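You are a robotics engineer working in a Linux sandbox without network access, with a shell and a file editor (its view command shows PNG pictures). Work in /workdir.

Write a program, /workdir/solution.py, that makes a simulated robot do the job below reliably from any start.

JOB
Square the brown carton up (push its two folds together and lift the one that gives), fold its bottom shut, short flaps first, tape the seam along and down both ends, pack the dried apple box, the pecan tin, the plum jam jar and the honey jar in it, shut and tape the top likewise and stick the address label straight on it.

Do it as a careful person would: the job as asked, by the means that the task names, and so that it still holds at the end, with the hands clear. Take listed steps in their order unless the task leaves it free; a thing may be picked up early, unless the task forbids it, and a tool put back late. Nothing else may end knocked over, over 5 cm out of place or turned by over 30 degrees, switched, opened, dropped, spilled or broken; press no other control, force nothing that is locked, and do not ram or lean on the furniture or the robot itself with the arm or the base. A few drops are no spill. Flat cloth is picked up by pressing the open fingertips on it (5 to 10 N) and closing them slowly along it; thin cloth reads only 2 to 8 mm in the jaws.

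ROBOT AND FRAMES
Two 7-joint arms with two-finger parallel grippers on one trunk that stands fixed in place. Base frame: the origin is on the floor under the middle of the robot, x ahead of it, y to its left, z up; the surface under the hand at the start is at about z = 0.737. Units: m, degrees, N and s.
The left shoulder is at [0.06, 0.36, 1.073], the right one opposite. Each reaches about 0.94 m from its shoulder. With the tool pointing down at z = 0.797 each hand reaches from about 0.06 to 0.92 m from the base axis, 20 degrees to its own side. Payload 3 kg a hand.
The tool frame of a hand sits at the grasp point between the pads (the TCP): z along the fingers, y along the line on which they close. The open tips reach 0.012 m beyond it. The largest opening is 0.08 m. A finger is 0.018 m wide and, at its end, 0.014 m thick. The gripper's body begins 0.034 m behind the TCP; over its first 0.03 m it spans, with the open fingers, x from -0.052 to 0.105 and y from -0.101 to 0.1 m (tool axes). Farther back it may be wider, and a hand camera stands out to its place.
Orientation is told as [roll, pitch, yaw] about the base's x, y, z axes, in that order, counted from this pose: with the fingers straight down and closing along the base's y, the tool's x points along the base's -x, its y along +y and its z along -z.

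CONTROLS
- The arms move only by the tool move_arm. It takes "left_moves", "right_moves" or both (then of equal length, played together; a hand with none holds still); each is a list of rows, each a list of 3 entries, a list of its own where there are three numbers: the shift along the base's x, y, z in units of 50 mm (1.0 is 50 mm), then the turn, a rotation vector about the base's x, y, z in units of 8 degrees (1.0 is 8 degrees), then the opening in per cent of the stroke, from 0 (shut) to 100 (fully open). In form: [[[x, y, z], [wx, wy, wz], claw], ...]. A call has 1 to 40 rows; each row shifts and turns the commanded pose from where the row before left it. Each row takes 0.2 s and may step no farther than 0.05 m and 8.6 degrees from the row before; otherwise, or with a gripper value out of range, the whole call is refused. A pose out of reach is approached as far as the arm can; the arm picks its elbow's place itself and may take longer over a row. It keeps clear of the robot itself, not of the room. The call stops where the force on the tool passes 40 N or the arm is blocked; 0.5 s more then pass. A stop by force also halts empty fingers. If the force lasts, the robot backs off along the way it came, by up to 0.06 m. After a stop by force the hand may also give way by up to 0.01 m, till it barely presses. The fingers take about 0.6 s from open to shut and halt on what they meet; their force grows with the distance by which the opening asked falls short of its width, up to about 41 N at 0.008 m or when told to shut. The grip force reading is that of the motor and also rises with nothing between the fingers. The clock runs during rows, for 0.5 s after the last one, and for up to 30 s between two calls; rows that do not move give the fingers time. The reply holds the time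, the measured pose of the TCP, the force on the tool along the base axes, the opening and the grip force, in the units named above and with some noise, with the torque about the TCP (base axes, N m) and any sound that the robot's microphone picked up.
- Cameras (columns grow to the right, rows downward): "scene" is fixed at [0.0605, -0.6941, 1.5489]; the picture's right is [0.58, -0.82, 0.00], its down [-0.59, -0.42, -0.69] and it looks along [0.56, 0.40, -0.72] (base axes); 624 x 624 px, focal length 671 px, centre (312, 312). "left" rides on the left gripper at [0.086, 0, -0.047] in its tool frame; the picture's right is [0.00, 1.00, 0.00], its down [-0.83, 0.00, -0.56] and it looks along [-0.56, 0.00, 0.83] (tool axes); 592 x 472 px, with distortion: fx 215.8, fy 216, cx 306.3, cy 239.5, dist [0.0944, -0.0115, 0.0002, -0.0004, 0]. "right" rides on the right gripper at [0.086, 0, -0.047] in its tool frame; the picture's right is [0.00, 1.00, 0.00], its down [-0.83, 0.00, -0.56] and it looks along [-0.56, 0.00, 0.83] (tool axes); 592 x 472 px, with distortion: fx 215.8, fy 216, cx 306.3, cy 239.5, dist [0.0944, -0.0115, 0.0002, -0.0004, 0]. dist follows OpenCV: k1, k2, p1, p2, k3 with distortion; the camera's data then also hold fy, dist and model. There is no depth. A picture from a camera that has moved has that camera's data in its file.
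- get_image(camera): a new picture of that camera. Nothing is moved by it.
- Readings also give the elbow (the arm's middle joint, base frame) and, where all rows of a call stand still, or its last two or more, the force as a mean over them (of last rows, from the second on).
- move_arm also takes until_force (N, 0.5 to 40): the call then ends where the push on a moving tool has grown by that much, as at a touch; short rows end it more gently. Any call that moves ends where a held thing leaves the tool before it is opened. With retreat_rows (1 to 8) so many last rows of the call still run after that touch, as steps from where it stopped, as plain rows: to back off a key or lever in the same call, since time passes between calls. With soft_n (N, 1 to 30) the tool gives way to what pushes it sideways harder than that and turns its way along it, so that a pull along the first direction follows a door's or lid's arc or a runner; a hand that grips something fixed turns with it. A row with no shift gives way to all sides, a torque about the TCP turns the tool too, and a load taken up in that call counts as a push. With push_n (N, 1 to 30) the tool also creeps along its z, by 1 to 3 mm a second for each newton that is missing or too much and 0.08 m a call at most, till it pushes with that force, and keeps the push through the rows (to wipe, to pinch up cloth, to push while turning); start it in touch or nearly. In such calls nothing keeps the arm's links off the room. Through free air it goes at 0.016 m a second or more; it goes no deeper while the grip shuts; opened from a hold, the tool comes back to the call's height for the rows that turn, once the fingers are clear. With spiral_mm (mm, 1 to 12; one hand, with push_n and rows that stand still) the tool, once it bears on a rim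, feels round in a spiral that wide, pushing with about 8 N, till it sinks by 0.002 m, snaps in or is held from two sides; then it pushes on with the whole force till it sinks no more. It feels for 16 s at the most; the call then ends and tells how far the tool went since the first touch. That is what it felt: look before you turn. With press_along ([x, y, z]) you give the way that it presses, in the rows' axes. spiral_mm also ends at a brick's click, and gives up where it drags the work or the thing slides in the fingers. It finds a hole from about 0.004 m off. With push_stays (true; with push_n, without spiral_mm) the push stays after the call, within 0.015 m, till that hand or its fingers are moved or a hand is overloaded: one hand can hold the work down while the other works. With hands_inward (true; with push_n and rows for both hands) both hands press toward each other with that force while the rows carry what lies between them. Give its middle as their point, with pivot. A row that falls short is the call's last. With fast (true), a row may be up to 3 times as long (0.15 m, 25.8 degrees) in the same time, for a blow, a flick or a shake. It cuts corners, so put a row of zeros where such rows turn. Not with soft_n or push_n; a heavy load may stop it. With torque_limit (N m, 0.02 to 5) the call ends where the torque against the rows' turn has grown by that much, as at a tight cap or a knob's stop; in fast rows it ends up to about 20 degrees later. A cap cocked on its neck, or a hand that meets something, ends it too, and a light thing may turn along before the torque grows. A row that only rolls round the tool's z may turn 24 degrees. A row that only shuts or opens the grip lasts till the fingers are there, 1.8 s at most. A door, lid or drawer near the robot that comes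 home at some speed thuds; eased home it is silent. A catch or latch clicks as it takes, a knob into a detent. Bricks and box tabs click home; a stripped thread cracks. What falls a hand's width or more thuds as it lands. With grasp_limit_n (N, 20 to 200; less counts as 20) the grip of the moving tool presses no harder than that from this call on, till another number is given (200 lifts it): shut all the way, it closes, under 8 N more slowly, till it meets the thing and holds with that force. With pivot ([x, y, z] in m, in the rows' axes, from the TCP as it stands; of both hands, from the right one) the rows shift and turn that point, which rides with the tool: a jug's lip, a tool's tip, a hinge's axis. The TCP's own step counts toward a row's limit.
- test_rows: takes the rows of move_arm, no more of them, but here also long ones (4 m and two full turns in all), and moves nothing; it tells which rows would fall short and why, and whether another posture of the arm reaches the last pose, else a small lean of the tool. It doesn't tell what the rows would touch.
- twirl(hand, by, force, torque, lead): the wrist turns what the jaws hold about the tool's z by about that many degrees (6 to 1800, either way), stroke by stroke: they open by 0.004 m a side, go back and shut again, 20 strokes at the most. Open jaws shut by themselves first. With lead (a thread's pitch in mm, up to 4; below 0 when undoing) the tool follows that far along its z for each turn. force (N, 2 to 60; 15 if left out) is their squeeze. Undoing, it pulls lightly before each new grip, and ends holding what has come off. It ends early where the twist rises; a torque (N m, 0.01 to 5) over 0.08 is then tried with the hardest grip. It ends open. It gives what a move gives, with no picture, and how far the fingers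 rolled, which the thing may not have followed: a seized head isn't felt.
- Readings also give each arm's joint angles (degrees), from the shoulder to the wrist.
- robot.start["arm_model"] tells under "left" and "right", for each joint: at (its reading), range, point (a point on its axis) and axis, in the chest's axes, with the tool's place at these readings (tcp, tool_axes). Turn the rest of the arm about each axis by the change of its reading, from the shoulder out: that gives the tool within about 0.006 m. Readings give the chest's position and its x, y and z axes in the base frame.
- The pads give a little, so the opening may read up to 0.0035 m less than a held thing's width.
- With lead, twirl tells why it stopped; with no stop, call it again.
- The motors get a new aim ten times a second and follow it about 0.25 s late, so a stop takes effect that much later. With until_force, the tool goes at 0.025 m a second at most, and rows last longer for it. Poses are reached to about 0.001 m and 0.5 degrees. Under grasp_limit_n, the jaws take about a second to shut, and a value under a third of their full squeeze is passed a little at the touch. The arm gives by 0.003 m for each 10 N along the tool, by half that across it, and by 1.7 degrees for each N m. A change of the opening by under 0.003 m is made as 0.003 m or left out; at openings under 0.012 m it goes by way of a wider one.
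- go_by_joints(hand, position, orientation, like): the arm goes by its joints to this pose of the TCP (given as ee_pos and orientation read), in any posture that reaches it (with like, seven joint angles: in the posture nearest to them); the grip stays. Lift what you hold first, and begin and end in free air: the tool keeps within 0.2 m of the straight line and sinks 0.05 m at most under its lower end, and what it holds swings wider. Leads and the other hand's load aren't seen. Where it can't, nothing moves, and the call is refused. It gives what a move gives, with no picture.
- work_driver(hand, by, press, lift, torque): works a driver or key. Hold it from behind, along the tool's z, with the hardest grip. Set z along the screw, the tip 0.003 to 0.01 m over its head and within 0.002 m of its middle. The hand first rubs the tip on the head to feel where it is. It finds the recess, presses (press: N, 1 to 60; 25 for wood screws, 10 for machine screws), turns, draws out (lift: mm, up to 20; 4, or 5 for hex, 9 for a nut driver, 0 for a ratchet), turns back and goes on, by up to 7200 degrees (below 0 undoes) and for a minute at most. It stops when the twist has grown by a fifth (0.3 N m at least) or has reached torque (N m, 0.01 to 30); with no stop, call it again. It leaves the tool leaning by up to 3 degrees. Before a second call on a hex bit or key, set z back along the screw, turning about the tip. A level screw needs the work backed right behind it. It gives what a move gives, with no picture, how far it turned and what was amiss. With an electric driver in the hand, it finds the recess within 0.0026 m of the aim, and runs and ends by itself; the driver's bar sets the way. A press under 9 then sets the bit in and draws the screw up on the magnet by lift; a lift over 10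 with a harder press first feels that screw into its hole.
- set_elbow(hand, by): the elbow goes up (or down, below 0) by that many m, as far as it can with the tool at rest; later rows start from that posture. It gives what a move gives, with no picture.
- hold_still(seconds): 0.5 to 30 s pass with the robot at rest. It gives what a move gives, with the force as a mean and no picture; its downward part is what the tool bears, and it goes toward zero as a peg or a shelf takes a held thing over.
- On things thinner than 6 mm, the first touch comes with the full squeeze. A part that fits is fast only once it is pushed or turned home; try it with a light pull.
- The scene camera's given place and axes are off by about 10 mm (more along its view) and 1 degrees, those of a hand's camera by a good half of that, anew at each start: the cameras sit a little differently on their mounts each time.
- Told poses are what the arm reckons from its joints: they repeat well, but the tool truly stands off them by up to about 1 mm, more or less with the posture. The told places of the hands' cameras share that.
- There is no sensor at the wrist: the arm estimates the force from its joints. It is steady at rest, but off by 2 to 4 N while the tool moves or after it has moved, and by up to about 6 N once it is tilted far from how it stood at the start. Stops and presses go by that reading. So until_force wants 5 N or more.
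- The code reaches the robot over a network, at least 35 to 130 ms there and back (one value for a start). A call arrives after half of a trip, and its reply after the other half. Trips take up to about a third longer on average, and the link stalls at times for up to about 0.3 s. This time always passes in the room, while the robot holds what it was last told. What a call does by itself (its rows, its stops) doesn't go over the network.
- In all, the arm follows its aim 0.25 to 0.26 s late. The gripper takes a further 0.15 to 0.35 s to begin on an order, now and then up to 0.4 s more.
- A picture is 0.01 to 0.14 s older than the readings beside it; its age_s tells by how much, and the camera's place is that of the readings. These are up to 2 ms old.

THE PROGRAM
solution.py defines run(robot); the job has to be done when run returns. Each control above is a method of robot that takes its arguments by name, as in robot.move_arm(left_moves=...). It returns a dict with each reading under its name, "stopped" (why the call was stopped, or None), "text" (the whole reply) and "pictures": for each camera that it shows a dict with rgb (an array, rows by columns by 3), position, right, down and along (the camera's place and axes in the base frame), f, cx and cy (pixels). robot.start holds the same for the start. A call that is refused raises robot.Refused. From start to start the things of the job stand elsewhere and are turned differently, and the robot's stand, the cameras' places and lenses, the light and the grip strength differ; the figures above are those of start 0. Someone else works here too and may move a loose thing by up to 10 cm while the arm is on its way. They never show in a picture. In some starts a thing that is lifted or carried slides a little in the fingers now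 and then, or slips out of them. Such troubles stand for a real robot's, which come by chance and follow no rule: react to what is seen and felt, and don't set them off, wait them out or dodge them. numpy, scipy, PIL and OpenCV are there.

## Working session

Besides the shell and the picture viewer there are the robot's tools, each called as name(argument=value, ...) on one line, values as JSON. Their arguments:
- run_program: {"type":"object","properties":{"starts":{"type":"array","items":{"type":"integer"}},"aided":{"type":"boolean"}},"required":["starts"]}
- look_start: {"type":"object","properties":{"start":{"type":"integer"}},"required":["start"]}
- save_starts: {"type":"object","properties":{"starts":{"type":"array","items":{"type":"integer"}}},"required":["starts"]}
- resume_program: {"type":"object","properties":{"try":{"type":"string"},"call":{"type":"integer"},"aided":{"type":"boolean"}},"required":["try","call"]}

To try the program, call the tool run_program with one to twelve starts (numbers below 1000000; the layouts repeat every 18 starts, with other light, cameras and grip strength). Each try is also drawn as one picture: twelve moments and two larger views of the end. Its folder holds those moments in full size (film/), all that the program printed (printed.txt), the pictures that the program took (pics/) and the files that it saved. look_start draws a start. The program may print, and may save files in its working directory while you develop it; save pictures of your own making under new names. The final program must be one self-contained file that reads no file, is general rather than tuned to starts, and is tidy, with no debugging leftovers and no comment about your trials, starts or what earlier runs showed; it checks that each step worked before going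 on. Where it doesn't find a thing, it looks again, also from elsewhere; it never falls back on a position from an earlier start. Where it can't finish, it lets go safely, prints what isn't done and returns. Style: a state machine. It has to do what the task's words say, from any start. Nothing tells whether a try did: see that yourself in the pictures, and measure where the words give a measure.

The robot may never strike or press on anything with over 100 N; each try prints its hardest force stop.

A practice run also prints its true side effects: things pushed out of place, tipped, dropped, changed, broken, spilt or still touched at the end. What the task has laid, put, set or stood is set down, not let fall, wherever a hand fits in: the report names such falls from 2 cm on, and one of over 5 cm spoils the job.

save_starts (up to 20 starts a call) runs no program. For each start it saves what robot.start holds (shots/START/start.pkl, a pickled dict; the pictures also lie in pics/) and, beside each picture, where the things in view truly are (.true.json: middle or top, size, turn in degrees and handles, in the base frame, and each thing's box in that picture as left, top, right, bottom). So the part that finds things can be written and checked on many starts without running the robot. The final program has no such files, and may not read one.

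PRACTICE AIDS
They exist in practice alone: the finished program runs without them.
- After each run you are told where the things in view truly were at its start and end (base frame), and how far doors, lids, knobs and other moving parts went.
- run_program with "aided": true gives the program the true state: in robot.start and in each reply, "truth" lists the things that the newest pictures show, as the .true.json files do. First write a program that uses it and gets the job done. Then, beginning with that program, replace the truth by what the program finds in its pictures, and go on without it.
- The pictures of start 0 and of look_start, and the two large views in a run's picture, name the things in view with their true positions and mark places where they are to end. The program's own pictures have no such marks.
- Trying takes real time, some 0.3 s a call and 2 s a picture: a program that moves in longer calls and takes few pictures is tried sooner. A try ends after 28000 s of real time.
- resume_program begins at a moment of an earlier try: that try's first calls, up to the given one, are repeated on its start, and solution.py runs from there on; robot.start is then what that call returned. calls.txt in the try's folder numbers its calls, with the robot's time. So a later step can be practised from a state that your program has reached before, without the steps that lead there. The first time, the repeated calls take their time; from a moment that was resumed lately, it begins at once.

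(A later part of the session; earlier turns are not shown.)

```bash
cd /workdir && sed -n 1,340p src/i_job.py
```

```text
# --------------------------------------------------------------------------- the job

class Job(Worker):
    """A state machine: each state does one step, checks it and names the state that follows."""

    STEPS = {
        "survey": "find the things",
        "lay_out": "make room for the carton",
        "square": "square the carton up",
        "stand": "stand it bottom up",
        "fold_bottom_short": "fold the bottom's short flaps",
        "turn": "turn it for taping",
        "fold_bottom_long": "fold the bottom's long flaps",
        "tape_bottom": "tape the bottom",
        "flip": "turn it upright",
        "splay": "open it for packing",
        "pack": "pack the goods",
        "fold_top_short": "fold the top's short flaps",
        "fold_top_long": "fold the top's long flaps",
        "tape_top": "tape the top",
        "label": "lay the label on",
        "press_label": "press the label down",
    }
    MOST_VISITS = {"lay_out": 14, "square": 9, "pack": 20}

    def __init__(self, robot):
        super().__init__(robot)
        self.squaring, self.closing = squaring_sweep(), closing_sweep()
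        self.spot = self.squared = self.gun_place = None
        self.shear, self.bends = 2, 0
        self.packed = []
        self.visits = dict.fromkeys(self.STEPS, 0)

    def run(self, state="survey"):
        while state != "done":
            self.visits[state] += 1
            try:
                if self.visits[state] > self.MOST_VISITS.get(state, 5):
                    return self.give_up(state)
                state = getattr(self, state)()
            except Trouble as trouble:
                print(f"Trying to {self.STEPS[state]}: {trouble}")
                self.recover()
        self.park(*HANDS)
        print("The carton is packed, taped and labelled.")

    def recover(self):
        """Back both hands off, put down what they still hold and take them out of the way."""
        for action, hand in itertools.product((self.back_off, self.clear_away), HANDS):
            try:
                action(hand)
            except Trouble as trouble:
                print(f"Backing off: {trouble}")

    def back_off(self, hand):
        place, axes = self.arms.pose(hand)
        if hand not in self.held and self.arms.claw[hand] == 0:
            self.arms.grip(hand, 40, grasp_limit_n=200)
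        if place[2] < self.room.table + 0.25:
            self.arms.move({hand: [(place - 0.03 * axes[:, 2] + 0.01 * Z, axes)]}, 0.015)

    def clear_away(self, hand):
        if hand in self.held:
            self.arms.grip(hand, 0)
            if self.arms.opening(hand) > 0.015:
                self.put(hand, self.held[hand][1].pose)
            else:
                self.release(hand)
        self.park(hand)

    def give_up(self, state):
        self.recover()
        left = list(self.STEPS)[list(self.STEPS).index(state):]
        print("Not done: " + "; ".join(self.STEPS[step] for step in left))

    # ---- getting ready

    def survey(self):
        """Find the flat carton, calibrate the cameras on it, feel the table's height and map the things."""
        views = self.overview()
        probes = [(np.vstack([frame(0.37, 0.235, 0.01, 3), frame(0.2, 0.1, 0.01, 2)]), "card", 0.5),
                  (frame(0.45, 0.315, 0, 3), "not card", 0.5)]
        poses = grid(span(0.62, 0.26, 0.02), span(-0.25, 0.4, 0.02), span(-90, 48, 6))
        flat = lying_carton(2)
        pose, _ = fit(views, lambda x: placed(flat, x, USUAL_TABLE), search(views, probes, poses, USUAL_TABLE)[0],
                      (0.02, 0.02, 5), "card", reaches=(14, 8))
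        middle = vec(min(pose[0], 0.62), pose[1], USUAL_TABLE)
        for angles in ((75, 25), (0, 38), (-75, 25)):
            views += self.look(middle, 0.43, right=angles)
        for aside, angles in ((0.05, (-100, 30)), (0.03, (-50, 40)), (0.15, (10, 25))):
            views += self.look(middle + Y * aside, 0.46, left=angles)
        self.map_room(views, pose, 0.01)
        self.feel_table()
        self.map_room(views, self.carton.pose, 0.0001)
        return "lay_out"

    def map_room(self, views, pose, table_slack):
        flat, left, right = lying_carton(2), *self.arms.cameras.values()

        def model(x):
            left.mount, right.mount = x[4:10], x[10:]
            return placed(flat, x, x[3])

        slack = [0.02, 0.02, 5, table_slack] + [0.005, 0.005, 0.01, 0.7, 0.7, 0.7] * 2
        best, edges = fit(views, model, [*pose, self.room.table, *np.zeros(12)], slack, "card", reaches=(12, 6, 3, 3))
        model(best)
        if edges < 0.5:
            raise Trouble("the flat carton is not in view")
        self.room = Room(best[3], table_outline(views, best[3], best))
        self.note_carton(flat, best)
        self.locate(LEAFLET, views[2:6])
        self.gun_place = self.locate(GUN, views[1:5])
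        for name in (LABEL, *GOODS):
            self.locate(name, [views[0], views[5], views[7]])

    def feel_table(self):
        room = self.room
        places = room.places(0.02, 0.05) + Z * (room.table + TIP)
        places = places[np.argsort(np.linalg.norm(places - self.carton.origin, axis=1))]
        pose = next(((place, DOWN) for place in places if self.fits("right", (place, DOWN), 0, None) > 0.02), None)
        if pose is None:
            raise Trouble("there is no free place on the table")
        self.park("left")
        self.travel({"right": raised(pose, 0.03)}, claw=0)
        self.arms.move({"right": [raised(pose, 0.01)]}, 0.01)
        if not self.arms.move({"right": [raised(pose, -0.015)]}, 0.0015, until_force=8):
            raise Trouble("the table is not where it seemed to be")
        self.arms.press("right", 10)
        room.table = self.arms.pose("right")[0][2] - TIP
        self.lift("right", 0.08)

    def best_spot(self, sweep, spots, cost):
        spare, in_way = self.room.margins(sweep, spots)
        return spots[np.argmax(20 * np.minimum(spare, 0.022) - 0.03 * in_way - cost)]

    def cut_off(self, name):
        """Whether the carton on the work spot would keep both hands from a thing that one can take now."""
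        carton, found = self.carton, self.room.things[name]
        self.note_carton(upright(-52, 0, 0, 0), self.spot)
        later = any(self.grasps(name, found, hand) for hand in HANDS)
        self.room.things[CARTON] = carton
        return not later and any(self.grasps(name, found, hand, room=-0.003) for hand in HANDS)

    def make_room(self, *uses):
        """Move the goods out of the room that sweeps need at their spots, and from where they would be cut off."""
        room = self.room
        uses += (hand_points(GUN_GRASP), [room.things[GUN].pose]),
        self.reserved = np.vstack([placed([points], spot, room.table)[0] for points, spots in uses for spot in spots])
        for _ in range(6):
            middle = np.mean([room.things[name].origin for name in (LABEL, *GOODS) if name in room.things], 0)
            views = self.look(middle, 0.42, left=(-30, 12))
            gaps = {name: distance(self.reserved, self.locate(name, views).blocks[0]).min() for name in GOODS}
            if not any([self.shift_good(name) for name in reversed(GOODS) if gaps[name] < 0.006 or self.cut_off(name)]):
                break
        if min(gaps.values()) < 0:
            raise Trouble("the goods cannot be moved out of the way")

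    def lay_out(self):
        """Choose where to work, clear that room and slide the flat carton there."""
        self.see_carton(lambda: lying_carton(2), [()], ())
        here = self.carton.pose
        spots = grid(span(0.58, 0.16, 0.01), span(-0.22, 0.26, 0.01), range(-20, 36, 5))
        self.spot = self.best_spot(self.closing, spots, 0.002 * np.abs(spots[:, 2] - 5))
        spots = grid(span(here[0], 0.14, 0.02), span(here[1], 0.16, 0.02), span(here[2], 35, 5))
        good_enough = self.room.margins(self.squaring, here[None])[0][0] > 0.012 - 0.003 * self.visits["lay_out"]
        there = here if good_enough else self.best_spot(
            self.squaring, spots, np.linalg.norm((spots - here) * (1, 1, 0.004), axis=1))
        self.squared = Frame(there, 0).moved(SQUARED_AT).pose
        self.make_room((solid_points(lying_carton(2)), np.linspace(here, there, 5)[1:]), (self.squaring.points, [there]),
                       (solid_points([block(0.25, 0.18, 0)]), np.linspace(self.squared, self.spot, 9)),
                       (self.closing.points, [self.spot]))
        if norm(there - here) == 0:
            return "square"
        self.park("left")
        self.slide("right", self.carton, (vec(-0.015, 0, 0.027), tool(-Z, -Y)), there, 12, 100)
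        self.note_carton(lying_carton(2), there)
        return "lay_out"

    # ---- squaring

    def see_tube(self, shear, views=None):
        self.shear, = self.see_carton(lying_carton, [(s,) for s in (shear, 2, 20, 45, 70, 90)], [6], views)

    def square(self):
        """Open the flat tube, then bend it past square, so that it springs back to square."""
        self.see_tube(self.shear)
        if self.shear > 88.5 - self.bends:
            return "stand"
        flat = self.carton.moved(WIDTH / 2 * (1 - cos(self.shear)))
        if self.shear < 70:
            shift = np.clip(flat.local(self.squared)[0] - SQUARED_AT + SQUARE_SHIFT, 0.01, SQUARE_SHIFT)
            self.open_tube(flat, shift)
            self.bend_tube(flat, shift, stopped=True)
        else:
            shift = 0.007
            self.park("left")
            self.travel({"right": raised(flat(fold_lift(self.shear - 3, 0, 35, shift))[0], 0.03)}, claw=50)
            self.arms.move({"right": flat(fold_lift(self.shear, 0, 35, shift))}, 0.01)
            self.bend_tube(flat, shift, stopped=False)
        self.shear = 90
        return "square"

    def bend_tube(self, flat, shift, stopped):
        """Lead the upper right fold over to the left, pressing the tube on the table.

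        Where the left hand stops the tube from sliding, it moves up the wall to stay there until past square.
        """
        def lead(shear, gap=0.002):
            paths = {"right": flat(raised(fold_lift(shear, 0.001, 35, shift), -depth))}
            if stopped and shear < 115:
                paths["left"] = flat(fold_stop(46, shift - gap, shear, 0.06))
            arms.move(paths, 0.01, touching=True)

        arms = self.arms
        depth = arms.press("right", 24 if stopped else 16)
        if stopped:
            arms.move({"left": flat(*(fold_stop(lean, shift - 0.011, self.shear, rise)
                                      for lean, rise in ((23, 0), (25, 0.025), (46, 0.06))))}, 0.01)
        for shear in (85, 95) if stopped else (95,):
            lead(shear)
            depth += arms.press("right", 22)
        lead(112, 0.04)
        self.note_carton(lying_carton(90), flat.moved(SQUARED_AT + shift - SQUARE_SHIFT).pose)
        self.park("left")
        arms.move({"right": flat(raised(fold_lift(125, 0.001, 35, shift), -0.026))}, 0.01)
        arms.press("right", 12)
        self.bends += 1
        arms.wait(6)
        arms.move({"right": flat(*(fold_lift(shear, -0.003, 35, shift) for shear in range(125, 74, -10)))}, 0.012,
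                  touching=True)
        self.lift("right", 0.05)

    def open_tube(self, flat, shift):
        """Push the two folds together and lift the one that gives."""
        def fold(*stages, step):
            self.arms.move({"right": flat(*(fold_lift(*stage) for stage in stages))}, step)

        def stop(share):
            return fold_stop(np.interp(self.shear, (30, 40, 60, 77), (3, 5, 16, 23)), share * shift, self.shear)

        first = fold_lift(2, -0.015, 15)
        if self.shear > 6:
            first = fold_lift(self.shear, 0, np.clip(self.shear - 10, 15, 35), 0.02)
        goals = dict(zip(HANDS, flat(stop(0), first)))
        self.travel({hand: raised(goal, 0.06) for hand, goal in goals.items()}, claw=50)
        self.arms.move({hand: [goal] for hand, goal in goals.items()}, 0.02)
        if self.shear <= 6:
            fold((2, 0.011, 15), step=0.003)
            fold((6, 0.013, 15), (10, 0.015, 15), step=0.005)
        elif self.shear < 30:
            fold((self.shear, 0.007, 15), step=0.005)
        if self.shear < 20:
            fold((20, 0.005, 15), step=0.01)
        rise = 0
        for shear, share in ((30, 0), (40, 0.375), (50, 0.75), (60, 1), (69, 1), (77, 1)):
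            self.shear = max(shear, self.shear)
            poses = flat(stop(share), raised(fold_lift(self.shear, 0.001, min(35, self.shear - 8), share * shift), rise))
            self.arms.move({hand: [pose] for hand, pose in zip(HANDS, poses)}, 0.01)
            rise += max(0, self.arms.force("right")[2] - 16) / 4000

    def turn_in_clamp(self, clamp_pose, angle, lift, claw):
        """Clamp the carton between both hands, lift it, turn it about their line and set it down."""
        squeeze = {"push_n": 10, "hands_inward": True, "touching": True}
        self.approach(claw=claw, **{hand: raised(clamp_pose(hand, 0, 0, 0.035), 0.06) for hand in HANDS})
        self.both(clamp_pose, [(0, 0.04, 0.012), (0, 0, 0.012)], step=0.02)
        for hand in HANDS:
            self.arms.raise_elbow(hand)
        self.both(clamp_pose, [(0,)], step=0.004)
        self.both(clamp_pose, [(0,)] * 8, **squeeze)
        turns = np.linspace(0, angle, angle // 8 + 2)
        with contextlib.suppress(FellShort):
            self.both(clamp_pose, [(0, 0.006), *((turned, lift) for turned in turns), (angle, 0.008)], step=0.025, **squeeze)
        self.both(clamp_pose, [(angle, 0.001)], step=0.003, **squeeze)
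        self.both(clamp_pose, [(angle, 0.001, 0.02)], step=0.01)
        self.both(clamp_pose, [(angle, 0.05, 0.02), (angle, 0.07, 0.04)])

    def stand(self):
        def tube(standing, shear):
            return bottom_up(0, 0, 0, shear) if standing > 0.5 else lying_carton(shear)

        expected = int(self.carton.shape.size[2] > 0.2)
        if self.see_carton(tube, [(expected, 90), (1 - expected, 90)], (0.01, 3))[0] > 0.5:
            return "fold_bottom_short"
        self.turn_in_clamp(stand_clamp, 90, 0.014, 35)
        self.note_carton(bottom_up(0, 0, 0), self.carton.pose)
        return "stand"

    # ---- the bottom

    def fold_bottom_short(self):
        """Fold both short flaps well past level and hold them, so that they stay down."""
        self.see_carton(bottom_up, [(0, 0, 0, 90), (0, 0, 70, 90)], (2, 2, 2, 3))
        self.approach(claw=100, **{hand: short_pair(hand, -10, 0.12) for hand in HANDS})
        self.both(short_pair, [(-12, 0.06)], step=0.02)
        self.both(short_pair, [(angle, 0.05) for angle in range(10, 116, 15)], step=0.015)
        self.both(short_pair, [(130, 0.045), (145, 0.042)], step=0.01)
        self.arms.wait(15)
        self.both(short_pair, [(125, 0.045), (100, 0.05), (70, 0.05), (10, 0.125)], step=0.02)
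        return "turn"

    def turn(self):
        """Take a long flap and swing the carton to the work spot, with its seam pointing ahead."""
        self.see_carton(bottom_up, [(0, 0, 87, 90)], (2, 2, 2, 3))
        if norm((self.carton.pose - self.spot) * (1, 1, 0.002)) < 0.004 * self.visits["turn"]:
            return "fold_bottom_long"
        frames = [Frame(pose, self.room.table) for pose in np.linspace(self.carton.pose, self.spot, 20)]
        pinch = max((flap_pinch(-1, BOTTOM_HINGE, camera) for camera in (X, -X)),
                    key=lambda pose: min(ease("right", *f(pose)[0]) for f in frames))
        self.park("left")
        self.approach(right=raised(pinch, 0.05), claw=40)
        self.go(right=[pinch], step=0.02)
        self.arms.grip("right", 0, grasp_limit_n=200)
        self.arms.move({"right": [f(pinch)[0] for f in frames]}, 0.02)
        self.arms.grip("right", 40)
        self.lift("right", 0.06)
        self.note_carton(bottom_up(0, 0, 87), self.spot)
        return "turn"

    def push_long_flaps(self, hinge, stages):
        self.both(long_push, [(hinge, *stage) for stage in stages], step=0.015)

    def fold_bottom_long(self):
        self.approach(claw=100, **{hand: long_push(hand, BOTTOM_HINGE, -25, 0.12) for hand in HANDS})
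        for angle in (-10, 10, 20, 30, 40):
            self.push_long_flaps(BOTTOM_HINGE, [(angle, 0.07)])
        self.push_long_flaps(BOTTOM_HINGE, [(50, 0.055), (65, 0.04), (80, 0.04), (90, 0.04)])
        self.set_long_flaps(BOTTOM_HINGE, 0.04)
        return "tape_bottom"

    def set_long_flaps(self, hinge, radius):
        """Hold the long flaps shut for a while, so that they spring back less."""
        self.push_long_flaps(hinge, [(94, radius)])
        self.arms.wait(10)
        self.push_long_flaps(hinge, [(80, radius), (60, radius), (40, radius), (0, 0.08), (-25, 0.12)])

    def tape_bottom(self):
        return self.tape(BOTTOM_HINGE + BOARD / 2, lambda right, left: bottom_up(right, left, 88),
                         "fold_bottom_long", "tape_bottom", "flip")
```

```bash
cd /workdir && sed -n 340,660p src/i_job.py
```

```text
    # ---- taping

    def tape(self, top, model, before, again, after):
        """Tape a seam unless it is taped; returns the state that follows."""
        guesses = [(53, 53), (90, 90)] if self.carton.shape.size[2] > top + 0.02 else [(90, 90), (53, 53)]
        flaps = min(self.see_carton(model, guesses, (6, 6)))
        if flaps < 35:
            return before
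        taped, lost = flaps > 75 and self.tape_is_on(top), GUN not in self.room.things
        gun = self.locate(GUN, self.look(self.room.things.get(GUN, self.gun_place).origin, 0.4, right=(0, 15)))
        if taped and not lost and norm((gun.pose - self.gun_place.pose)[:2]) + abs(wrap(gun.yaw - self.gun_place.yaw)) / 600 < 0.025:
            return after
        self.take(GUN, "right", lambda found: GUN_GRASP)
        if not taped:
            self.approach(right=gun_pose(0.16, top + 0.1, 100))
            grasp = self.see_held_gun()
            try:
                self.lay_tape(top, grasp)
            finally:
                self.withdraw_gun(top)
            self.note_carton(model(90, 90), self.carton.pose)
            self.park("left")
        self.put("right", self.gun_place.pose)
        return again

    def see_held_gun(self):
        """The grasp as the left camera shows it: the gun may have slid or pivoted between the pads."""
        place, axes = self.arms.pose("right")
        _, found, _ = self.held["right"]

        def grasp(x):
            return GUN_GRASP[0] + vec(x[0], 0, x[1]), rot(Y, x[2]) @ GUN_GRASP[1]

        views = [self.look(place - 0.13 * axes[:, 0], 0.3, left=(self.carton.yaw - yaw, 70))[0] for yaw in (90, 50)]
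        best, edges = fit(views, lambda x: [in_tool(part, grasp(x)) @ axes.T + place for part in found.shape.solid],
                          np.zeros(3), (0.01, 0.003, 2), "orange red", "not orange red", (20, 10, 5, 3))
        log('   held gun', best * (1000, 1000, 1), '%.2f' % edges, 'true', held_truth(place, axes))  #DEV
        self.held["right"] = GUN, found, grasp(best)
        if edges < 0.25 or norm(best / (0.02, 0.01, 6)) > 1:
            raise Trouble("the tape gun has slid in the fingers")
        return self.held["right"][2]

    def lay_tape(self, top, grasp):
        """Up the far end, along the seam and down the near end, then tilt the gun to cut."""
        arms, carton, end = self.arms, self.carton, HALF_LENGTH

        def roll(stages, step):
            self.go(right=[rolling(x, top + z, facing, slope, grasp) for x, z, facing, slope in stages],
                    step=step, touching=True)
            log('      roller', self.roller() * 1000 - Z * top * 1000, rotvec(arms.pose("right")[1] @ arms.aim["right"][1].T) * 10)  #DEV
            if arms.opening("right") > 0.026:
                raise Trouble("the tape gun has caught on the carton")

        def hold(pose_of, force):
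            self.approach(left=pose_of(top, 0.07), claw=100)
            self.go(left=[pose_of(top, 0)], step=0.01)
            arms.press("left", force)

        def meet_wall(z, facing, slope):
            """Close in on an end until the wrist gives; returns where its wall is."""
            free = arms.pose("right")[1]
            for x in cos(facing) * (end + np.arange(0.009, -0.012, -0.0025)):
                roll([(x, z, facing, slope)], 0.004)
                if abs(rotvec(arms.pose("right")[1] @ free.T) @ carton.axes[:, 1]) > 0.55:
                    return self.roller()[0] - cos(facing) * (ROLLER_RADIUS + 0.0012)
            raise Trouble("the roller did not meet the carton's end")

        hold(seam_hold, 25)
        self.go(right=[gun_pose(0.155, top + z, 105, grasp) for z in (0.02, -0.046)], step=0.02)
        roll([(end + 0.018, -0.046, 0, 105)], 0.004)
        far = meet_wall(-0.046, 0, 105)
        roll([(far, 0, 0, 105)], 0.01)
        roll([(far, 0, 20, 90), (far, 0.001, 50, 78), (far, 0.003, 70, 75), (far - 0.005, 0.005, 90, 75)], 0.012)
        if not self.go(right=[gun_pose(far - 0.005, top, 75, grasp)], step=0.001, until_force=7):
            raise Trouble("the roller did not meet the flaps")
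        higher = self.roller()[2] + 0.001 - ROLLER_RADIUS - top
        log('   far %.1f higher %.1f' % (far * 1000, higher * 1000))  #DEV
        grasp[0][0] -= 0.7 * higher
        roll([(0.11, 0, 90, 75), (0.08, 0, 90, 85), (0.05, 0, 90, 95), (0.02, 0, 90, 100)], 0.008)
        self.go(left=[seam_hold(top, 0.035)], step=0.02)
        self.go(left=[(vec(-0.05, 0.15, top + 0.07), seam_hold(top, 0)[1])])
        hold(edge_hold, 20)
        roll([(x, 0, 90, slope) for x, slope in np.linspace((0.02, 100), (-0.1, 40), 11)], 0.025)
        roll([(-end + 0.005, 0, 90, 40), (-end - 0.004, 0.005, 120, 40), (-end - 0.01, 0.002, 150, 38),
              (-end - 0.013, -0.012, 180, 35)], 0.008)
        near = meet_wall(-0.012, 180, 35)
        log('   near %.1f' % (near * 1000))  #DEV
        roll([(near, -0.043, 180, 33)], 0.008)
        arms.heard = ""
        for slope in range(39, 58, 3):
            roll([(near, -0.043, 180, slope)], 0.02)
            if "snap" in arms.heard:
                break

    def roller(self):
        """Where the held gun's roller is, in the carton's frame."""
        place, axes = self.arms.pose("right")
        return self.carton.local(place + axes @ in_tool(ROLLER, self.held["right"][2]))

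    def withdraw_gun(self, top):
        """Take the gun off the carton, and only then the hand that holds the carton down."""
        (x, _, z), grasp = self.roller(), self.held["right"][2]
        clear = np.sign(x) * 0.155 if z < top + 0.005 else x
        place, axes = self.arms.pose("right")
        self.arms.move({"right": [(place + self.carton.axes @ vec(np.clip(clear - x, -0.012, 0.02), 0, 0.004), axes)]}, 0.015)
        slopes = (55, 80) if x < 0 else (100, 100)
        self.go(right=[gun_pose(clear, max(z, top + rise), slope, grasp) for rise, slope in zip((0.02, 0.07), slopes)],
                step=0.015)
        self.lift("left", 0.08)

    def tape_is_on(self, top):
        """Whether tape stands out from the card on both flaps all along the seam, and down both ends."""
        carton, ends = self.carton, (-HALF_LENGTH, HALF_LENGTH)
        views = [self.look(carton.at(x, 0, top), 0.22, right=(carton.yaw + yaw, 35))[0] for x, yaw in zip(ends, (0, 170))]

        def contrast(view, points):
            beside = points + np.sign(points) * Y * 0.045
            hue = hues(cv2.blur(view.rgb, (3, 3)))
            on, off = (view.lookup(hue, view.project(carton.origin + p @ carton.axes.T)) for p in (points, beside))
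            return np.linalg.norm(on - off, axis=1)

        seam = np.maximum(*(contrast(view, grid(span(0, 0.1, 0.02), (-0.011, 0.011), [top])) for view in views))
        tabs = [contrast(view, grid([x], (-0.008, 0.008), top - vec(0.022, 0.028, 0.034))) for view, x in zip(views, ends)]
        log('   tape', np.sort(seam)[:4] * 100, [np.sort(t)[[0, 3]] * 100 for t in tabs])  #DEV
        return min(np.percentile(part, 15) for part in (seam, *tabs)) > 0.13

    def flip(self):
        """Turn the carton over, unless its dark inside shows already."""
        views = self.look_at_carton(BOTTOM_HINGE)
        self.see_carton(lambda: bottom_up(90, 90, 90), [()], (), views)
        top, = placed([grid(span(0, 0.1, 0.02), span(0, 0.06, 0.02), [BOTTOM_HINGE])], self.carton.pose, self.room.table)
        log('   dark', [view.lookup(view.mask("dark"), view.project(top)).mean() for view in views])  #DEV
        if np.mean([view.lookup(view.mask("dark"), view.project(top)) for view in views]) > 0.3:
            self.reserved = np.zeros((0, 3))
            return "splay"
        self.make_room((self.closing.points, [self.carton.pose]))
        self.see_carton(lambda: bottom_up(90, 90, 90), [()], ())
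        self.turn_in_clamp(flip_clamp, 180, 0.05, 60)
        return "flip"

    # ---- packing

    def see_open_carton(self, views=None):
        return self.see_carton(upright, [(-52, 0, 0, 0), OPEN], (8, 4, 3, 3), views)

    def splay(self):
        """Bend the right flap out of the hand's way while the left hand steadies the carton."""
        self.see_carton(upright, [OPEN, (-52, 0, 0, 0)], (4, 4, 3, 3))
        self.approach(left=flap_brace(0, 0.05), claw=40)
        self.go(left=[flap_brace(0)], step=0.02)
        self.arms.grip("left", 0, grasp_limit_n=200)
        self.go(left=[flap_brace(4)])
        self.approach(right=splay_push(7, 0.125, 12), claw=100)
        self.go(right=[splay_push(14, 0.06, 12), splay_push(0, 0.06, 12), splay_push(-15, 0.06, 12)], step=0.02)
        self.go(right=[splay_push(angle, 0.06) for angle in (-30, -45, -60, -75, -85)], step=0.02)
        self.arms.wait(6)
        self.go(right=[splay_push(angle, 0.06) for angle in (-60, -40, -25)] + [splay_push(-25, 0.14)], step=0.02)
        self.go(left=[flap_brace(0)])
        self.arms.grip("left", 40)
        self.go(left=[flap_brace(0, 0.06)])
        self.note_carton(upright(-52, 0, 0, 0), self.carton.pose)
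        return "pack" if self.see_open_carton()[0] < -35 else "splay"

    def pack(self):
        name = GOODS[len(self.packed)]

        def choose(found):
            for grasp in self.grasps(name, found, "right", packing=True):
                return grasp
            raise Trouble(f"the right hand cannot take the {name} where it is")

        self.locate(name, self.look(self.room.things.get(name, self.carton).origin, 0.4, left=(-30, 12)))
        if not self.grasps(name, self.room.things[name], "right", packing=True):
            if not self.shift_good(name, for_packing=True):
                raise Trouble(f"no hand can take the {name}")
            return "pack"
        self.see_open_carton()
        self.park("left")
        grasp = self.take(name, "right", choose)
        if name in JAR_LEAN:
            self.pack_jar(1 if name == JAM else -1, JAR_LEAN[name], grasp[0][2])
        else:
            self.pack_box(-1 if name == APPLES else 1, grasp[0][2])
        self.look(self.carton.origin, 0.3, right=(self.carton.yaw - 90, 5))
        self.packed.append(name)
        return "pack" if len(self.packed) < len(GOODS) else "fold_top_short"

    def pack_box(self, end, height):
        """Set the box down as near its end of the carton as the hand gets, then push it the rest."""
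        along, lean, push_lean = (0.019, 0, 8) if end > 0 else (0.026, 12, 0)
        floor = height + 0.01
        self.approach(right=box_slot(end, along - 0.016, 0.245, lean))
        self.go(right=[box_slot(end, along - 0.016, floor + 0.05, lean)], step=0.03)
        self.go(right=[box_slot(end, along + x, floor + z, lean) for x, z in ((-0.016, 0.015), (0, 0.008), (0, 0))],
                step=0.015)
        self.release("right", 85)
        behind = by_tips(*box_slot(end, along + TIP * sin(lean) - 0.045, 0.024, push_lean))
        self.go(right=[box_slot(end, along - 0.008, floor + 0.035, lean)], step=0.015)
        self.go(right=[raised(behind, 0.028)], claw=0)
        self.arms.grip("right", 0)
        self.go(right=[behind, box_slot(end, 0.008, 0.036, push_lean / 3)], step=0.008)
        for claw in (50, 100):
            self.arms.grip("right", claw)
        self.go(right=[box_slot(end, 0.013, 0.036)])
        self.go(right=[box_slot(end, 0, 0.045), box_slot(end, 0, 0.23)], claw=90)

    def pack_jar(self, side, lean, height):
        self.approach(right=jar_slot(side, lean, 0.265))
        self.go(right=[jar_slot(side, lean, height + 0.065)], step=0.03)
        self.go(right=[jar_slot(side, lean, height + 0.015)], step=0.015)
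        self.go(right=[jar_slot(side, lean, height + 0.005)], step=0.005)
        self.release("right", 85)
        self.go(right=[jar_slot(side, lean, 0.24)])

    # ---- the top

    def fold_top_short(self):
        for end, angles in ((-1, (-52, 0, 0, 0)), (1, (-52, 0, 0, 70))):
            self.see_carton(upright, [angles], (8, 4, 5, 5))
            self.park("left")
            self.approach(right=raised(short_push(end, -10, 0.085, 45), 0.06), claw=40)
            self.go(right=[short_push(end, -10, 0.085, 45)], step=0.03)
            for stage in ((10, 0.085, 45), (30, 0.085, 45), (45, 0.085, 45), (60, 0.07, 30), (75, 0.06, 10),
                          (90, 0.05), (110, 0.04), (128, 0.04)):
                self.go(right=[short_push(end, *stage)], step=0.012)
            self.arms.wait(6)
            self.go(right=[short_push(end, *stage) for stage in ((100, 0.04), (80, 0.04), (50, 0.06), (20, 0.14))],
                    step=0.02)
        return "fold_top_long"

    def fold_top_long(self):
        """The right hand holds the short flaps down until the left flap lies over them, then folds its own."""
        def push(hand, *stages):
            self.go(**{hand: [long_push(hand, TOP_HINGE, *stage) for stage in stages]}, step=0.012)

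        self.see_carton(upright, [(-52, 0, 70, 70)], (8, 4, 5, 5))
        self.approach(left=long_push("left", TOP_HINGE, -25, 0.08, 88), claw=100)
        self.approach(right=short_hold(0.11), claw=100)
        self.go(right=[short_hold(0.04)])
        self.go(right=[short_hold(-0.004)], step=0.01)
        for angle, radius in ((0, 0.078), (15, 0.078), (30, 0.076), (42, 0.07)):
            push("left", (angle, radius, 88))
        place, axes = short_hold(0)
        self.go(right=[(place + vec(0, -0.01, 0.03), axes), (place + vec(0, -0.15, 0.13), axes)])
        push("left", (60, 0.062, 75), (80, 0.055, 60), (90, 0.052))
        self.arms.press("left", 20)
        self.approach(right=raised(long_push("right", TOP_HINGE, -75, 0.105, 75), 0.06))
        push("right", (-75, 0.105, 75), (-65, 0.075, 75))
        for pair in ((-45, -30), (-15, 0), (15, 30), (45, 60), (75, 90)):
            push("right", *((a, min(0.072, 0.09 - a * 0.00045), min(75, 110 - a * 0.6)) for a in pair))
        self.set_long_flaps(TOP_HINGE, 0.05)
        self.note_carton(upright(53, 53, 80, 80), self.carton.pose)
        return "tape_top"

    def tape_top(self):
        return self.tape(TOP_HINGE + BOARD / 2, lambda right, left: upright(right, left, 85, 85),
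                         "fold_top_long", "tape_top", "label")

    # ---- the label

    def label(self):
        feeder = self.room.things[LABEL]
        hand, camera = max(itertools.product(HANDS, (Y, -Y)), key=lambda way: min(
            self.fits(way[0], feeder(label_pinch(-0.04, 0.01, way[1]))[0], 50, LABEL),
            ease(way[0], *feeder(label_pinch(0, 0.03, way[1]))[0]),
            ease(way[0], *self.carton(label_lay(-0.02, 0.1, 50, way[1]))[0]), 0.03))
        views = [self.look(feeder.at(-0.02, 0, FEEDER_HEIGHT), 0.24, **{hand: (feeder.yaw + yaw, 30)})[0]
                 for yaw in (35, -35)]
        feeder = self.locate(LABEL, views)

        def pinch(*stages, **options):
            self.arms.move({hand: feeder(*(label_pinch(*stage, camera) for stage in stages))}, **options)

        self.travel({hand: feeder(label_pinch(-0.04, 0.08, camera))[0]}, claw=50)
        pinch((-0.03, 0.01))
        pinch((0, 0.01), step=0.01)
        pinch((0.003, 0.017), claw=0, step=0.001, grasp_limit_n=20)
        self.arms.wait(0.5)
        pinch((0, 0.04), (-0.03, 0.07), step=0.01)
        pinch((-0.08, 0.16), step=0.02)
        self.arms.move({hand: blend(hand, self.arms.pose(hand), self.carton(label_lay(-0.014, 0.13, 55, camera))[0])}, 0.03)
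        self.go(**{hand: [label_lay(0.061 - np.sqrt(0.109 ** 2 - height ** 2), height, lean, camera)
                          for height, lean in ((0.09, 53), (0.07, 50), (0.05, 46), (0.035, 44))]}, step=0.01)
        place, axes = label_lay(-0.046, 0.026, 42, camera)
        self.go(**{hand: [(place, axes)]}, step=0.004)
        up = axes[:, 1] * np.sign(axes[2, 1])
        self.go(**{hand: [(place + up * 0.006, axes)]}, claw=15, step=0.002, grasp_limit_n=200)
        self.go(**{hand: [(place + up * 0.02, axes)]}, claw=50, step=0.005)
        self.go(**{hand: [(place + up * 0.02 - X * 0.035, axes)]}, step=0.004)
        self.go(**{hand: [(place + up * 0.02 + vec(-0.055, 0, 0.05), axes)]}, step=0.01)
        self.see_laid_label()
        return "press_label"

    def see_laid_label(self):
        middle = self.carton.at(0, 0.04, TOP_HINGE + BOARD / 2)
        views = self.look(middle, 0.24, right=(self.carton.yaw, 15))
        found = LAID_LABEL.find(views, middle[2], grid(span(middle[0], 0.08, 0.01), span(middle[1], 0.08, 0.01), [0]))
        log('   label', self.carton.local(found.origin) * 1000, '%.1f trust %.2f' % (found.yaw - self.carton.yaw, found.trust), true_pose(LABEL) is not None and (found.pose - true_pose(LABEL)) * (1000, 1000, 1))  #DEV
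        if found.trust < SURE:
            raise Trouble("the label is not on the carton")
        return found

    def press_label(self):
        label = self.see_laid_label()
        for along in (0, 0.023, 0.046, -0.023, -0.046):
            pose, = label((vec(along, 0, TIP + 0.003), DOWN))
            self.travel({"right": raised(pose, 0.022)}, claw=35)
            self.arms.move({"right": [pose]}, 0.012)
            self.arms.press("right", 10)
            self.lift("right", 0.03)
        self.see_laid_label()
        return "done"


def run(robot):
    Job(robot).run()
```

```bash
cd /workdir && cat src/e_poses.py src/f_plan.py
```

```text
# --------------------------------------------------------------------------- tool poses
# A pose is (place, axes). These are given in the carton's frame: the origin is on the
# table under its middle and x runs along its seam (to the right while it lies, else ahead).

TIP, HALF_FINGER, FINGER_OUT = 0.012, 0.009, 0.047
HALF_LENGTH, HALF_WIDTH = LENGTH / 2 + BOARD, WIDTH / 2 + BOARD
TUBE = 0.271
BOTTOM_HINGE, TOP_HINGE = 0.187, 0.103
STOP_AT, SQUARE_SHIFT = -0.212, 0.08
SQUARED_AT = STOP_AT + SQUARE_SHIFT + LENGTH / 2
GUN_GRASP = (vec(-0.088, -0.027, 0.029), tool(-Z, -X))
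ROLLER, ROLLER_RADIUS = vec(0.1055, -0.06, 0.029), 0.012


def raised(pose, height):
    return pose[0] + Z * height, pose[1]


def backed(pose, way):
    return pose[0] - pose[1][:, 2] * way, pose[1]


def by_tips(point, axes):
    return point - axes[:, 2] * TIP, axes


def fold_stop(lean, shift, shear=0, rise=0.0):
    """The left fingers as a stop at the fold that stays on the table, or some way up the wall that rises from it."""
    axes = tool(leaning(X, lean), -X)
    point = vec(STOP_AT + shift, 0, 0.0025 + 0.016 * sin(lean) + 0.002 * (shear > 10))
    if rise:
        point = vec(STOP_AT + shift, 0, BOARD) + rot(Y, -shear) @ vec(rise, 0, BOARD)
    return by_tips(point + axes[:, 0] * HALF_FINGER, axes)


def fold_lift(shear, squeeze, lean, shift=0.0):
    """The right fingers against the fold that rises."""
    axes = tool(leaning(X, lean), X)
    fold = vec(STOP_AT + LENGTH + shift, 0, BOARD) + (WIDTH - squeeze) * vec(cos(shear), 0, sin(shear))
    proud = BOARD * max(sin(shear - lean), sin(lean))
    return fold + axes @ vec(HALF_FINGER + proud, 0, -0.003), axes


def clamp(hand, point, camera, half):
    """The pads against a wall from the side, pointing a little down where both can still touch."""
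    inward, lean = -SIDE[hand] * Y, -12 * camera[2]
    axes = tool(inward * cos(lean) + camera * sin(lean), camera)
    return by_tips(point - inward * (half + HALF_FINGER * abs(sin(lean))), axes)


def stand_clamp(hand, turned, lift=0.0, gap=0.0):
    """The lying tube held by its short walls and turned until its near end is up."""
    spin = rot(Y, turned)
    middle = Z * (TUBE / 2 * sin(turned) + HALF_WIDTH * cos(turned) + lift)
    pose = clamp(hand, middle + spin @ vec(-0.01, 0, 0.058), spin @ -X, HALF_LENGTH + gap)
    return Frame((0, 0, 90), 0)(pose)[0]


def flip_clamp(hand, turned, lift=0.0, gap=0.0):
    """The carton held by its long walls and turned end over end."""
    spin = rot(Y, turned)
    middle = Z * (HALF_LENGTH * sin(turned) + 0.094 * abs(cos(turned)) + lift)
    return clamp(hand, middle + spin @ (Z * 0.011), spin @ -Z, HALF_WIDTH + gap)


def short_pair(hand, angle, radius):
    """The inner finger of an open hand on a short flap of the bottom."""
    out = -SIDE[hand] * X
    axes = tool(leaning(-out, 5), -Y)
    point = out * (0.122 - radius * sin(angle) + 0.007 * np.clip(3 * cos(angle), -1, 1))
    point = point + vec(0, 0.026, BOTTOM_HINGE - 0.002 + radius * cos(angle))
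    return by_tips(point + axes[:, 1] * np.sign(axes[:, 1] @ out) * FINGER_OUT, axes)


def flap_pinch(side, hinge, camera):
    return vec(0, side * 0.087, hinge + 0.074), tool(-Z, camera)


def long_push(hand, hinge, angle, radius, lean=55):
    """The fingertips on the outside of the long flap on the hand's own side."""
    out = SIDE[hand] * Y
    axes, face = tool(leaning(-out, lean), Z), out * cos(angle) + Z * sin(angle)
    point = out * (0.087 - radius * sin(angle)) + Z * (hinge + radius * cos(angle))
    return by_tips(point + face * (BOARD / 2 + HALF_FINGER * abs(face @ axes[:, 0])), axes)


def flap_brace(angle, rise=0.0):
    """The left hand round the top's left flap, which is bent out by that angle."""
    bend = rot(X, -angle)
    return vec(0.025, 0.087, TOP_HINGE) + bend @ Z * (0.073 + rise), bend @ tool(leaning(X, 10), -X)


def splay_push(angle, radius, lean=5):
    """The right fingertips on the inside of the top's right flap."""
    axes, face = tool(leaning(Y, lean), -Y), Y * cos(angle) - Z * sin(angle)
    point = vec(0, radius * sin(angle) - WIDTH / 2, LONG_WALL + radius * cos(angle))
    return by_tips(point + face * HALF_FINGER * abs(face @ axes[:, 0]), axes)


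def short_push(end, angle, radius, lean=0):
    """The right fingers on a short flap of the top: first as a ramp on its edge, then with their tips."""
    axes, face = tool(leaning(end * X, lean), -X), end * X * cos(angle) + Z * sin(angle)
    point = vec(end * (0.12 - radius * sin(angle)), -0.026, 0.095 + radius * cos(angle)) + face * BOARD
    out = -end * axes[:, 0]
    if angle <= lean:
        return point + out * HALF_FINGER, axes
    return point + out * 0.008 * np.clip(3 * (face @ out), -1, 1) - axes[:, 2] * 0.011, axes


def short_hold(gap):
    """One right finger on the tip of each short flap."""
    return by_tips(vec(0, -0.025, TOP_HINGE - BOARD + gap), tool(-Z, -Y))


def seam_hold(top, gap):
    """One left finger on each long flap."""
    return vec(-0.05, 0, top + 0.016 + gap), rot(Z, -48) @ tool(leaning(X, 28), -X)


def edge_hold(top, gap):
    """The left fingers on the top, over its left wall."""
    return vec(0, 0.07, top + 0.014 + gap), tool(leaning(-Y, 55), Z)


def gun_pose(x, z, slope, grasp=GUN_GRASP):
    """The right hand with the roller over the seam at (x, z) and the handle rising at that slope."""
    ahead = vec(cos(slope), 0, -sin(slope))
    gun = np.array([ahead, np.cross(-Y, ahead), -Y]).T
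    return vec(x, 0, z) + gun @ (grasp[0] - ROLLER), gun @ grasp[1]


def rolling(x, z, facing, slope, grasp=GUN_GRASP):
    """The roller on the point (x, z) of a face, aimed deep enough to press it with about 7 N."""
    lever = 0.196 * sin(facing + slope - 170)
    off = ROLLER_RADIUS - max(0.0038, 0.002 + 0.208 * lever ** 2)
    return gun_pose(x + off * cos(facing), z + off * sin(facing), slope, grasp)


def box_grasp(height, turn, lean=0, offset=0.006):
    camera = heading(turn)
    return Z * height - camera * offset, tool(leaning(-camera, lean), camera)


def box_slot(end, along, height, lean=0):
    """The right hand across the open carton, with its camera to the left."""
    return vec(end * along, -0.027, height), rot(Y, lean) @ tool(-Z, Y)


def jar_slot(side, lean, height):
    return vec(0, side * (0.028 + 0.0008 * lean), height), tool(leaning(side * Y, lean), -side * Y)


def label_pinch(along, height, camera):
    """In the label's frame: the fingers over and under its free end."""
    return vec(along - 0.054, 0, FEEDER_HEIGHT + height), tool(leaning(X, 57), camera)


def label_lay(along, height, lean, camera):
    return vec(along, 0.043, TOP_HINGE + BOARD / 2 + height), tool(leaning(X, lean), camera)


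# --------------------------------------------------------------------------- room and reach

SHOULDER = {hand: vec(0.06, 0.36 * SIDE[hand], 1.073) for hand in HANDS}
PALM = np.vstack([
    grid((-0.03, 0, 0.03), span(0, 0.1, 0.025), (-0.036, -0.07, -0.1)),
    grid((-0.052, 0.055, 0.08, 0.105), (-0.024, 0, 0.024), (-0.035, -0.07)),
    grid((-0.088, -0.06), (-0.03, 0, 0.03), (-0.11, -0.135, -0.16)),
    *(circle(0.046, z) for z in (-0.11, -0.15)),
    *(circle(0.06, z) for z in (-0.18, -0.22, -0.26)),
])


def hand_points(pose, claw=100):
    """Points on the hand and the wrist."""
    half = 0.0004 * claw
    fingers = [grid((-HALF_FINGER, HALF_FINGER), (-half - thick, -half, half, half + thick), [z])
               for z, thick in ((TIP, 0.014), (-0.012, 0.018), (-0.03, 0.026))]
    return np.vstack([PALM, *fingers]) @ pose[1].T + pose[0]


def solid_points(solid):
    """Points along the edges of a solid."""
    points = []
    for part in solid:
        for ends in (np.roll(part, 1, 1), part[::-1]):
            for a, b in zip(part.reshape(-1, 3), ends.reshape(-1, 3)):
                points.append(np.linspace(a, b, 1 + int(norm(b - a) / 0.025), endpoint=False))
    return np.vstack(points)


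def in_tool(points, grasp):
    return (points - grasp[0]) @ grasp[1]


def distance(points, part):
    """How far the points lie outside a block or a drum, at least; below 0 inside it."""
    edges = np.array([part[0, 1], part[0, -1], part[1, 0]]) - part[0, 0]
    size, offsets = np.linalg.norm(edges, axis=1), points - part.mean((0, 1))
    a, b, c = np.moveaxis(np.abs(offsets @ (edges.T / size)) - size / 2, -1, 0)
    if len(part[0]) > 4:
        a = b = np.linalg.norm(np.cross(offsets, unit(edges[2])), axis=-1) - norm(part[0, 0] - part[0].mean(0))
    return np.maximum(np.maximum(a, b), c)


def twist(axes):
    """How far the tool is turned about its fingers, apart from its lean."""
    turn = axes @ DOWN
    return np.degrees(np.arctan2(turn[..., 1, 0] - turn[..., 0, 1], turn[..., 0, 0] + turn[..., 1, 1]))


def wrist_angle(hand, place, axes):
    """About what the last joint reads in this pose."""
    arm = place - SHOULDER[hand]
    ahead = np.degrees(np.arctan2(arm[..., 1], arm[..., 0]))
    aside = axes[..., 1, 2] * cos(ahead) - axes[..., 0, 2] * sin(ahead)
    return wrap(SIDE[hand] * (twist(axes) - ahead + 85 * aside) + 45) - 45


def reach(hand, place, axes):
    """By how much the arm could stretch farther."""
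    arm = place - 0.207 * axes[..., 2] - SHOULDER[hand]
    along = (arm * axes[..., 2]).sum(-1)
    return 0.71 - np.hypot(along, np.sqrt((arm ** 2).sum(-1) - along ** 2) - 0.088)


def ease(hand, place, axes):
    """How far the arm is from being stretched out, folded up or at the end of its last joint."""
    unfolded = np.linalg.norm(place - 0.207 * axes[..., 2] - SHOULDER[hand], axis=-1) - 0.252
    turn_left = 164 - np.abs(wrist_angle(hand, place, axes) + 45)
    return np.minimum(np.minimum(reach(hand, place, axes), unfolded), 0.002 * turn_left)


def blend(hand, start, goal):
    """Poses on the way from start to goal, with the wrist turning the way that it can go."""
    turn = SIDE[hand] * (wrist_angle(hand, *goal) - wrist_angle(hand, *start))
    turn += wrap(twist(goal[1]) - twist(start[1]) - turn)
    ends = [np.r_[place, rotvec(axes @ DOWN @ rot(Z, -twist(axes))), twist(start[1]) + extra]
            for (place, axes), extra in ((start, 0), (goal, turn))]
    count = 2 + int(max(norm(goal[0] - start[0]) / 0.038, norm((ends[1] - ends[0])[3:]) / 7))
    return [(v[:3], matrix(v[3:6]) @ rot(Z, v[6]) @ DOWN) for v in np.linspace(*ends, count)]


def within_reach(hand, pose, height):
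    """The pose lifted to at least that height and drawn in as far as the arm needs."""
    place, axes = pose
    if place[2] >= height:
        return pose
    place = vec(place[0], place[1], height)
    while reach(hand, place, axes) < 0.012:
        place = place + 0.005 * unit((SHOULDER[hand] - place) * (1, 1, 0))
    return place, axes


def viewpoint(hand, target, away, yaw, tilt):
    """A pose from which the hand's camera looks at target, as near to that yaw and tilt as it can."""
    ahead = bearing(target - SHOULDER[hand])
    for share in np.linspace(0, 1, 11):
        level, slant = heading(yaw + share * wrap(ahead - yaw)), tilt + share * max(0, 55 - tilt)
        along, down = leaning(level, slant), leaning(level, slant + 90)
        axes = np.array([np.cross(down, along), down, along]).T @ CAMERA_AXES.T
        place = target - along * away - axes @ CAMERA_AT
        if ease(hand, place, axes) > 0.02:
            break
    return place, axes


def elbow_room(left, right):
    """How far the left wrist stays from the right arm, with the hands in these poses."""
    wrist, arm = (place - 0.207 * axes[..., 2] - SHOULDER["right"] for place, axes in (left, right))
    return np.cross(arm, wrist)[..., 2] / np.linalg.norm(arm[..., :2], axis=-1) - 0.135


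class Sweep:
    """The room that a stage of the work needs round the carton, and the poses that it must reach."""

    def __init__(self, poses, points, feet, pairs=()):
        self.poses, self.feet, self.pairs = poses, feet, pairs
        points = np.vstack([points] + [hand_points(pose) for hand in poses for pose in poses[hand]])
        points = points[np.argsort(points[:, 2])]
        _, lowest = np.unique(np.round(points[:, :2] / 0.015), axis=0, return_index=True)
        self.points = points[lowest][points[lowest, 2] < 0.3]


def squaring_sweep():
    squared = Frame((SQUARED_AT, 0, 0), 0)
    poses = {"left": [fold_stop(3, 0), fold_stop(10, 0.06), fold_stop(23, 0.07), fold_stop(46, 0.04, 112, 0.06)],
             "right": [fold_lift(2, -0.015, 15), fold_lift(50, 0, 35, 0.06), fold_lift(135, 0, 35, SQUARE_SHIFT)]}
    for hand in HANDS:
        poses[hand] += squared(stand_clamp(hand, 0, 0, 0.012), stand_clamp(hand, 90, 0, 0.03),
                               short_pair(hand, -10, 0.12), short_pair(hand, 90, 0.05))
    tubes = [placed(lying_carton(shear), (SQUARED_AT + WIDTH / 2 * cos(shear), 0, 0), 0) for shear in (60, 135)]
    points = solid_points(lying_carton(2) + tubes[0] + tubes[1] + [drum(0.153, 0, SQUARED_AT)])
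    feet = np.vstack([grid((-0.205, 0.12), (-0.05, 0.05), [0]), corners_of([block(0.25, 0.18, 0, SQUARED_AT)])])
    return Sweep(poses, points, feet)


def closing_sweep():
    poses = {hand: [] for hand in HANDS}
    points = [solid_points(resting(carton(90, (90,) * 4, (-85, 0, 0, 0))) + [block(0.31, 0.18, 0.1, z=0.05)])]
    for hinge in (BOTTOM_HINGE, TOP_HINGE):
        poses["left"] += [seam_hold(hinge, 0.06), edge_hold(hinge, 0)]
        for stage in ((0.15, hinge - 0.05, 105), (0.15, hinge + 0.06, 100), (-0.136, hinge - 0.045, 33),
                      (-0.143, hinge, 35), (-0.155, hinge - 0.04, 45)):
            place, axes = gun_pose(*stage)
            poses["right"].append((place, axes))
            points.append(in_tool(solid_points(SHAPES[GUN][0].solid), GUN_GRASP) @ axes.T + place)
    for hand in HANDS:
        poses[hand] += [flip_clamp(hand, turned, 0, 0.012) for turned in (0, 180)]
        poses[hand] += [flip_clamp(hand, turned, 0.05) for turned in (45, 90, 135)]
        poses[hand] += [long_push(hand, BOTTOM_HINGE, 95, 0.04)]
    poses["left"] += [flap_brace(0, 0.04), long_push("left", TOP_HINGE, -25, 0.08, 88)]
    poses["right"] += [long_push("right", TOP_HINGE, -75, 0.1, 75), box_slot(1, 0.02, 0.24), box_slot(-1, 0.03, 0.03),
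                       short_push(-1, -10, 0.085, 45), short_push(1, -10, 0.085, 45)]
    return Sweep(poses, np.vstack(points), corners_of([block(0.25, 0.18, 0)]), [(seam_hold(0, 0), gun_pose(0.15, 0, 105))])


class Room:
    """The table and what stands on it."""

    def __init__(self, table, top):
        self.table, self.top, self.things = table, top, {}

    def places(self, step, border=0.0):
        """Places (x, y, 0) all over the part of the table that the arms may get to."""
        places = grid(span(0.62, 0.38, step), span(-0.2, 0.75, step), [0])
        return places[distance(places + Z * self.table, self.top) < -border]

    def clearance(self, points, names):
        """The least distance of a set of points (or of each of many) from the named things."""
        gaps = [distance(points, part).min(-1) for name in names for part in self.things[name].blocks]
        return np.min(gaps + [np.ones(points.shape[:-2])], axis=0)

    def others(self, *names):
        return [name for name in self.things if name not in names]

    def margins(self, sweep, spots):
        """For each spot: the room and reach to spare for the sweep, and how many goods are in its way."""
        origins, turns = spots * (1, 1, 0) + Z * self.table, np.array([rot(Z, yaw) for yaw in spots[:, 2]])
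        spare = -distance(origins[:, None] + sweep.feet @ turns.swapaxes(1, 2), self.top).max(1)
        for hand, poses in sweep.poses.items():
            for place, axes in poses:
                spare = np.minimum(spare, ease(hand, origins + turns @ place, turns @ axes))
        for pair in sweep.pairs:
            spare = np.minimum(spare, elbow_room(*((origins + turns @ place, turns @ axes) for place, axes in pair)))
        in_way = np.zeros(len(spots))
        for batch in np.array_split(np.flatnonzero(spare > min(0, spare.max()) - 0.02), 20):
            points = origins[batch, None] + sweep.points @ turns[batch].swapaxes(1, 2)
            spare[batch] = np.minimum(spare[batch], self.clearance(points, (GUN, LABEL, LEAFLET)))
            in_way[batch] = sum(self.clearance(points, [name]) < 0.01 for name in GOODS if name in self.things)
        return spare, in_way
```

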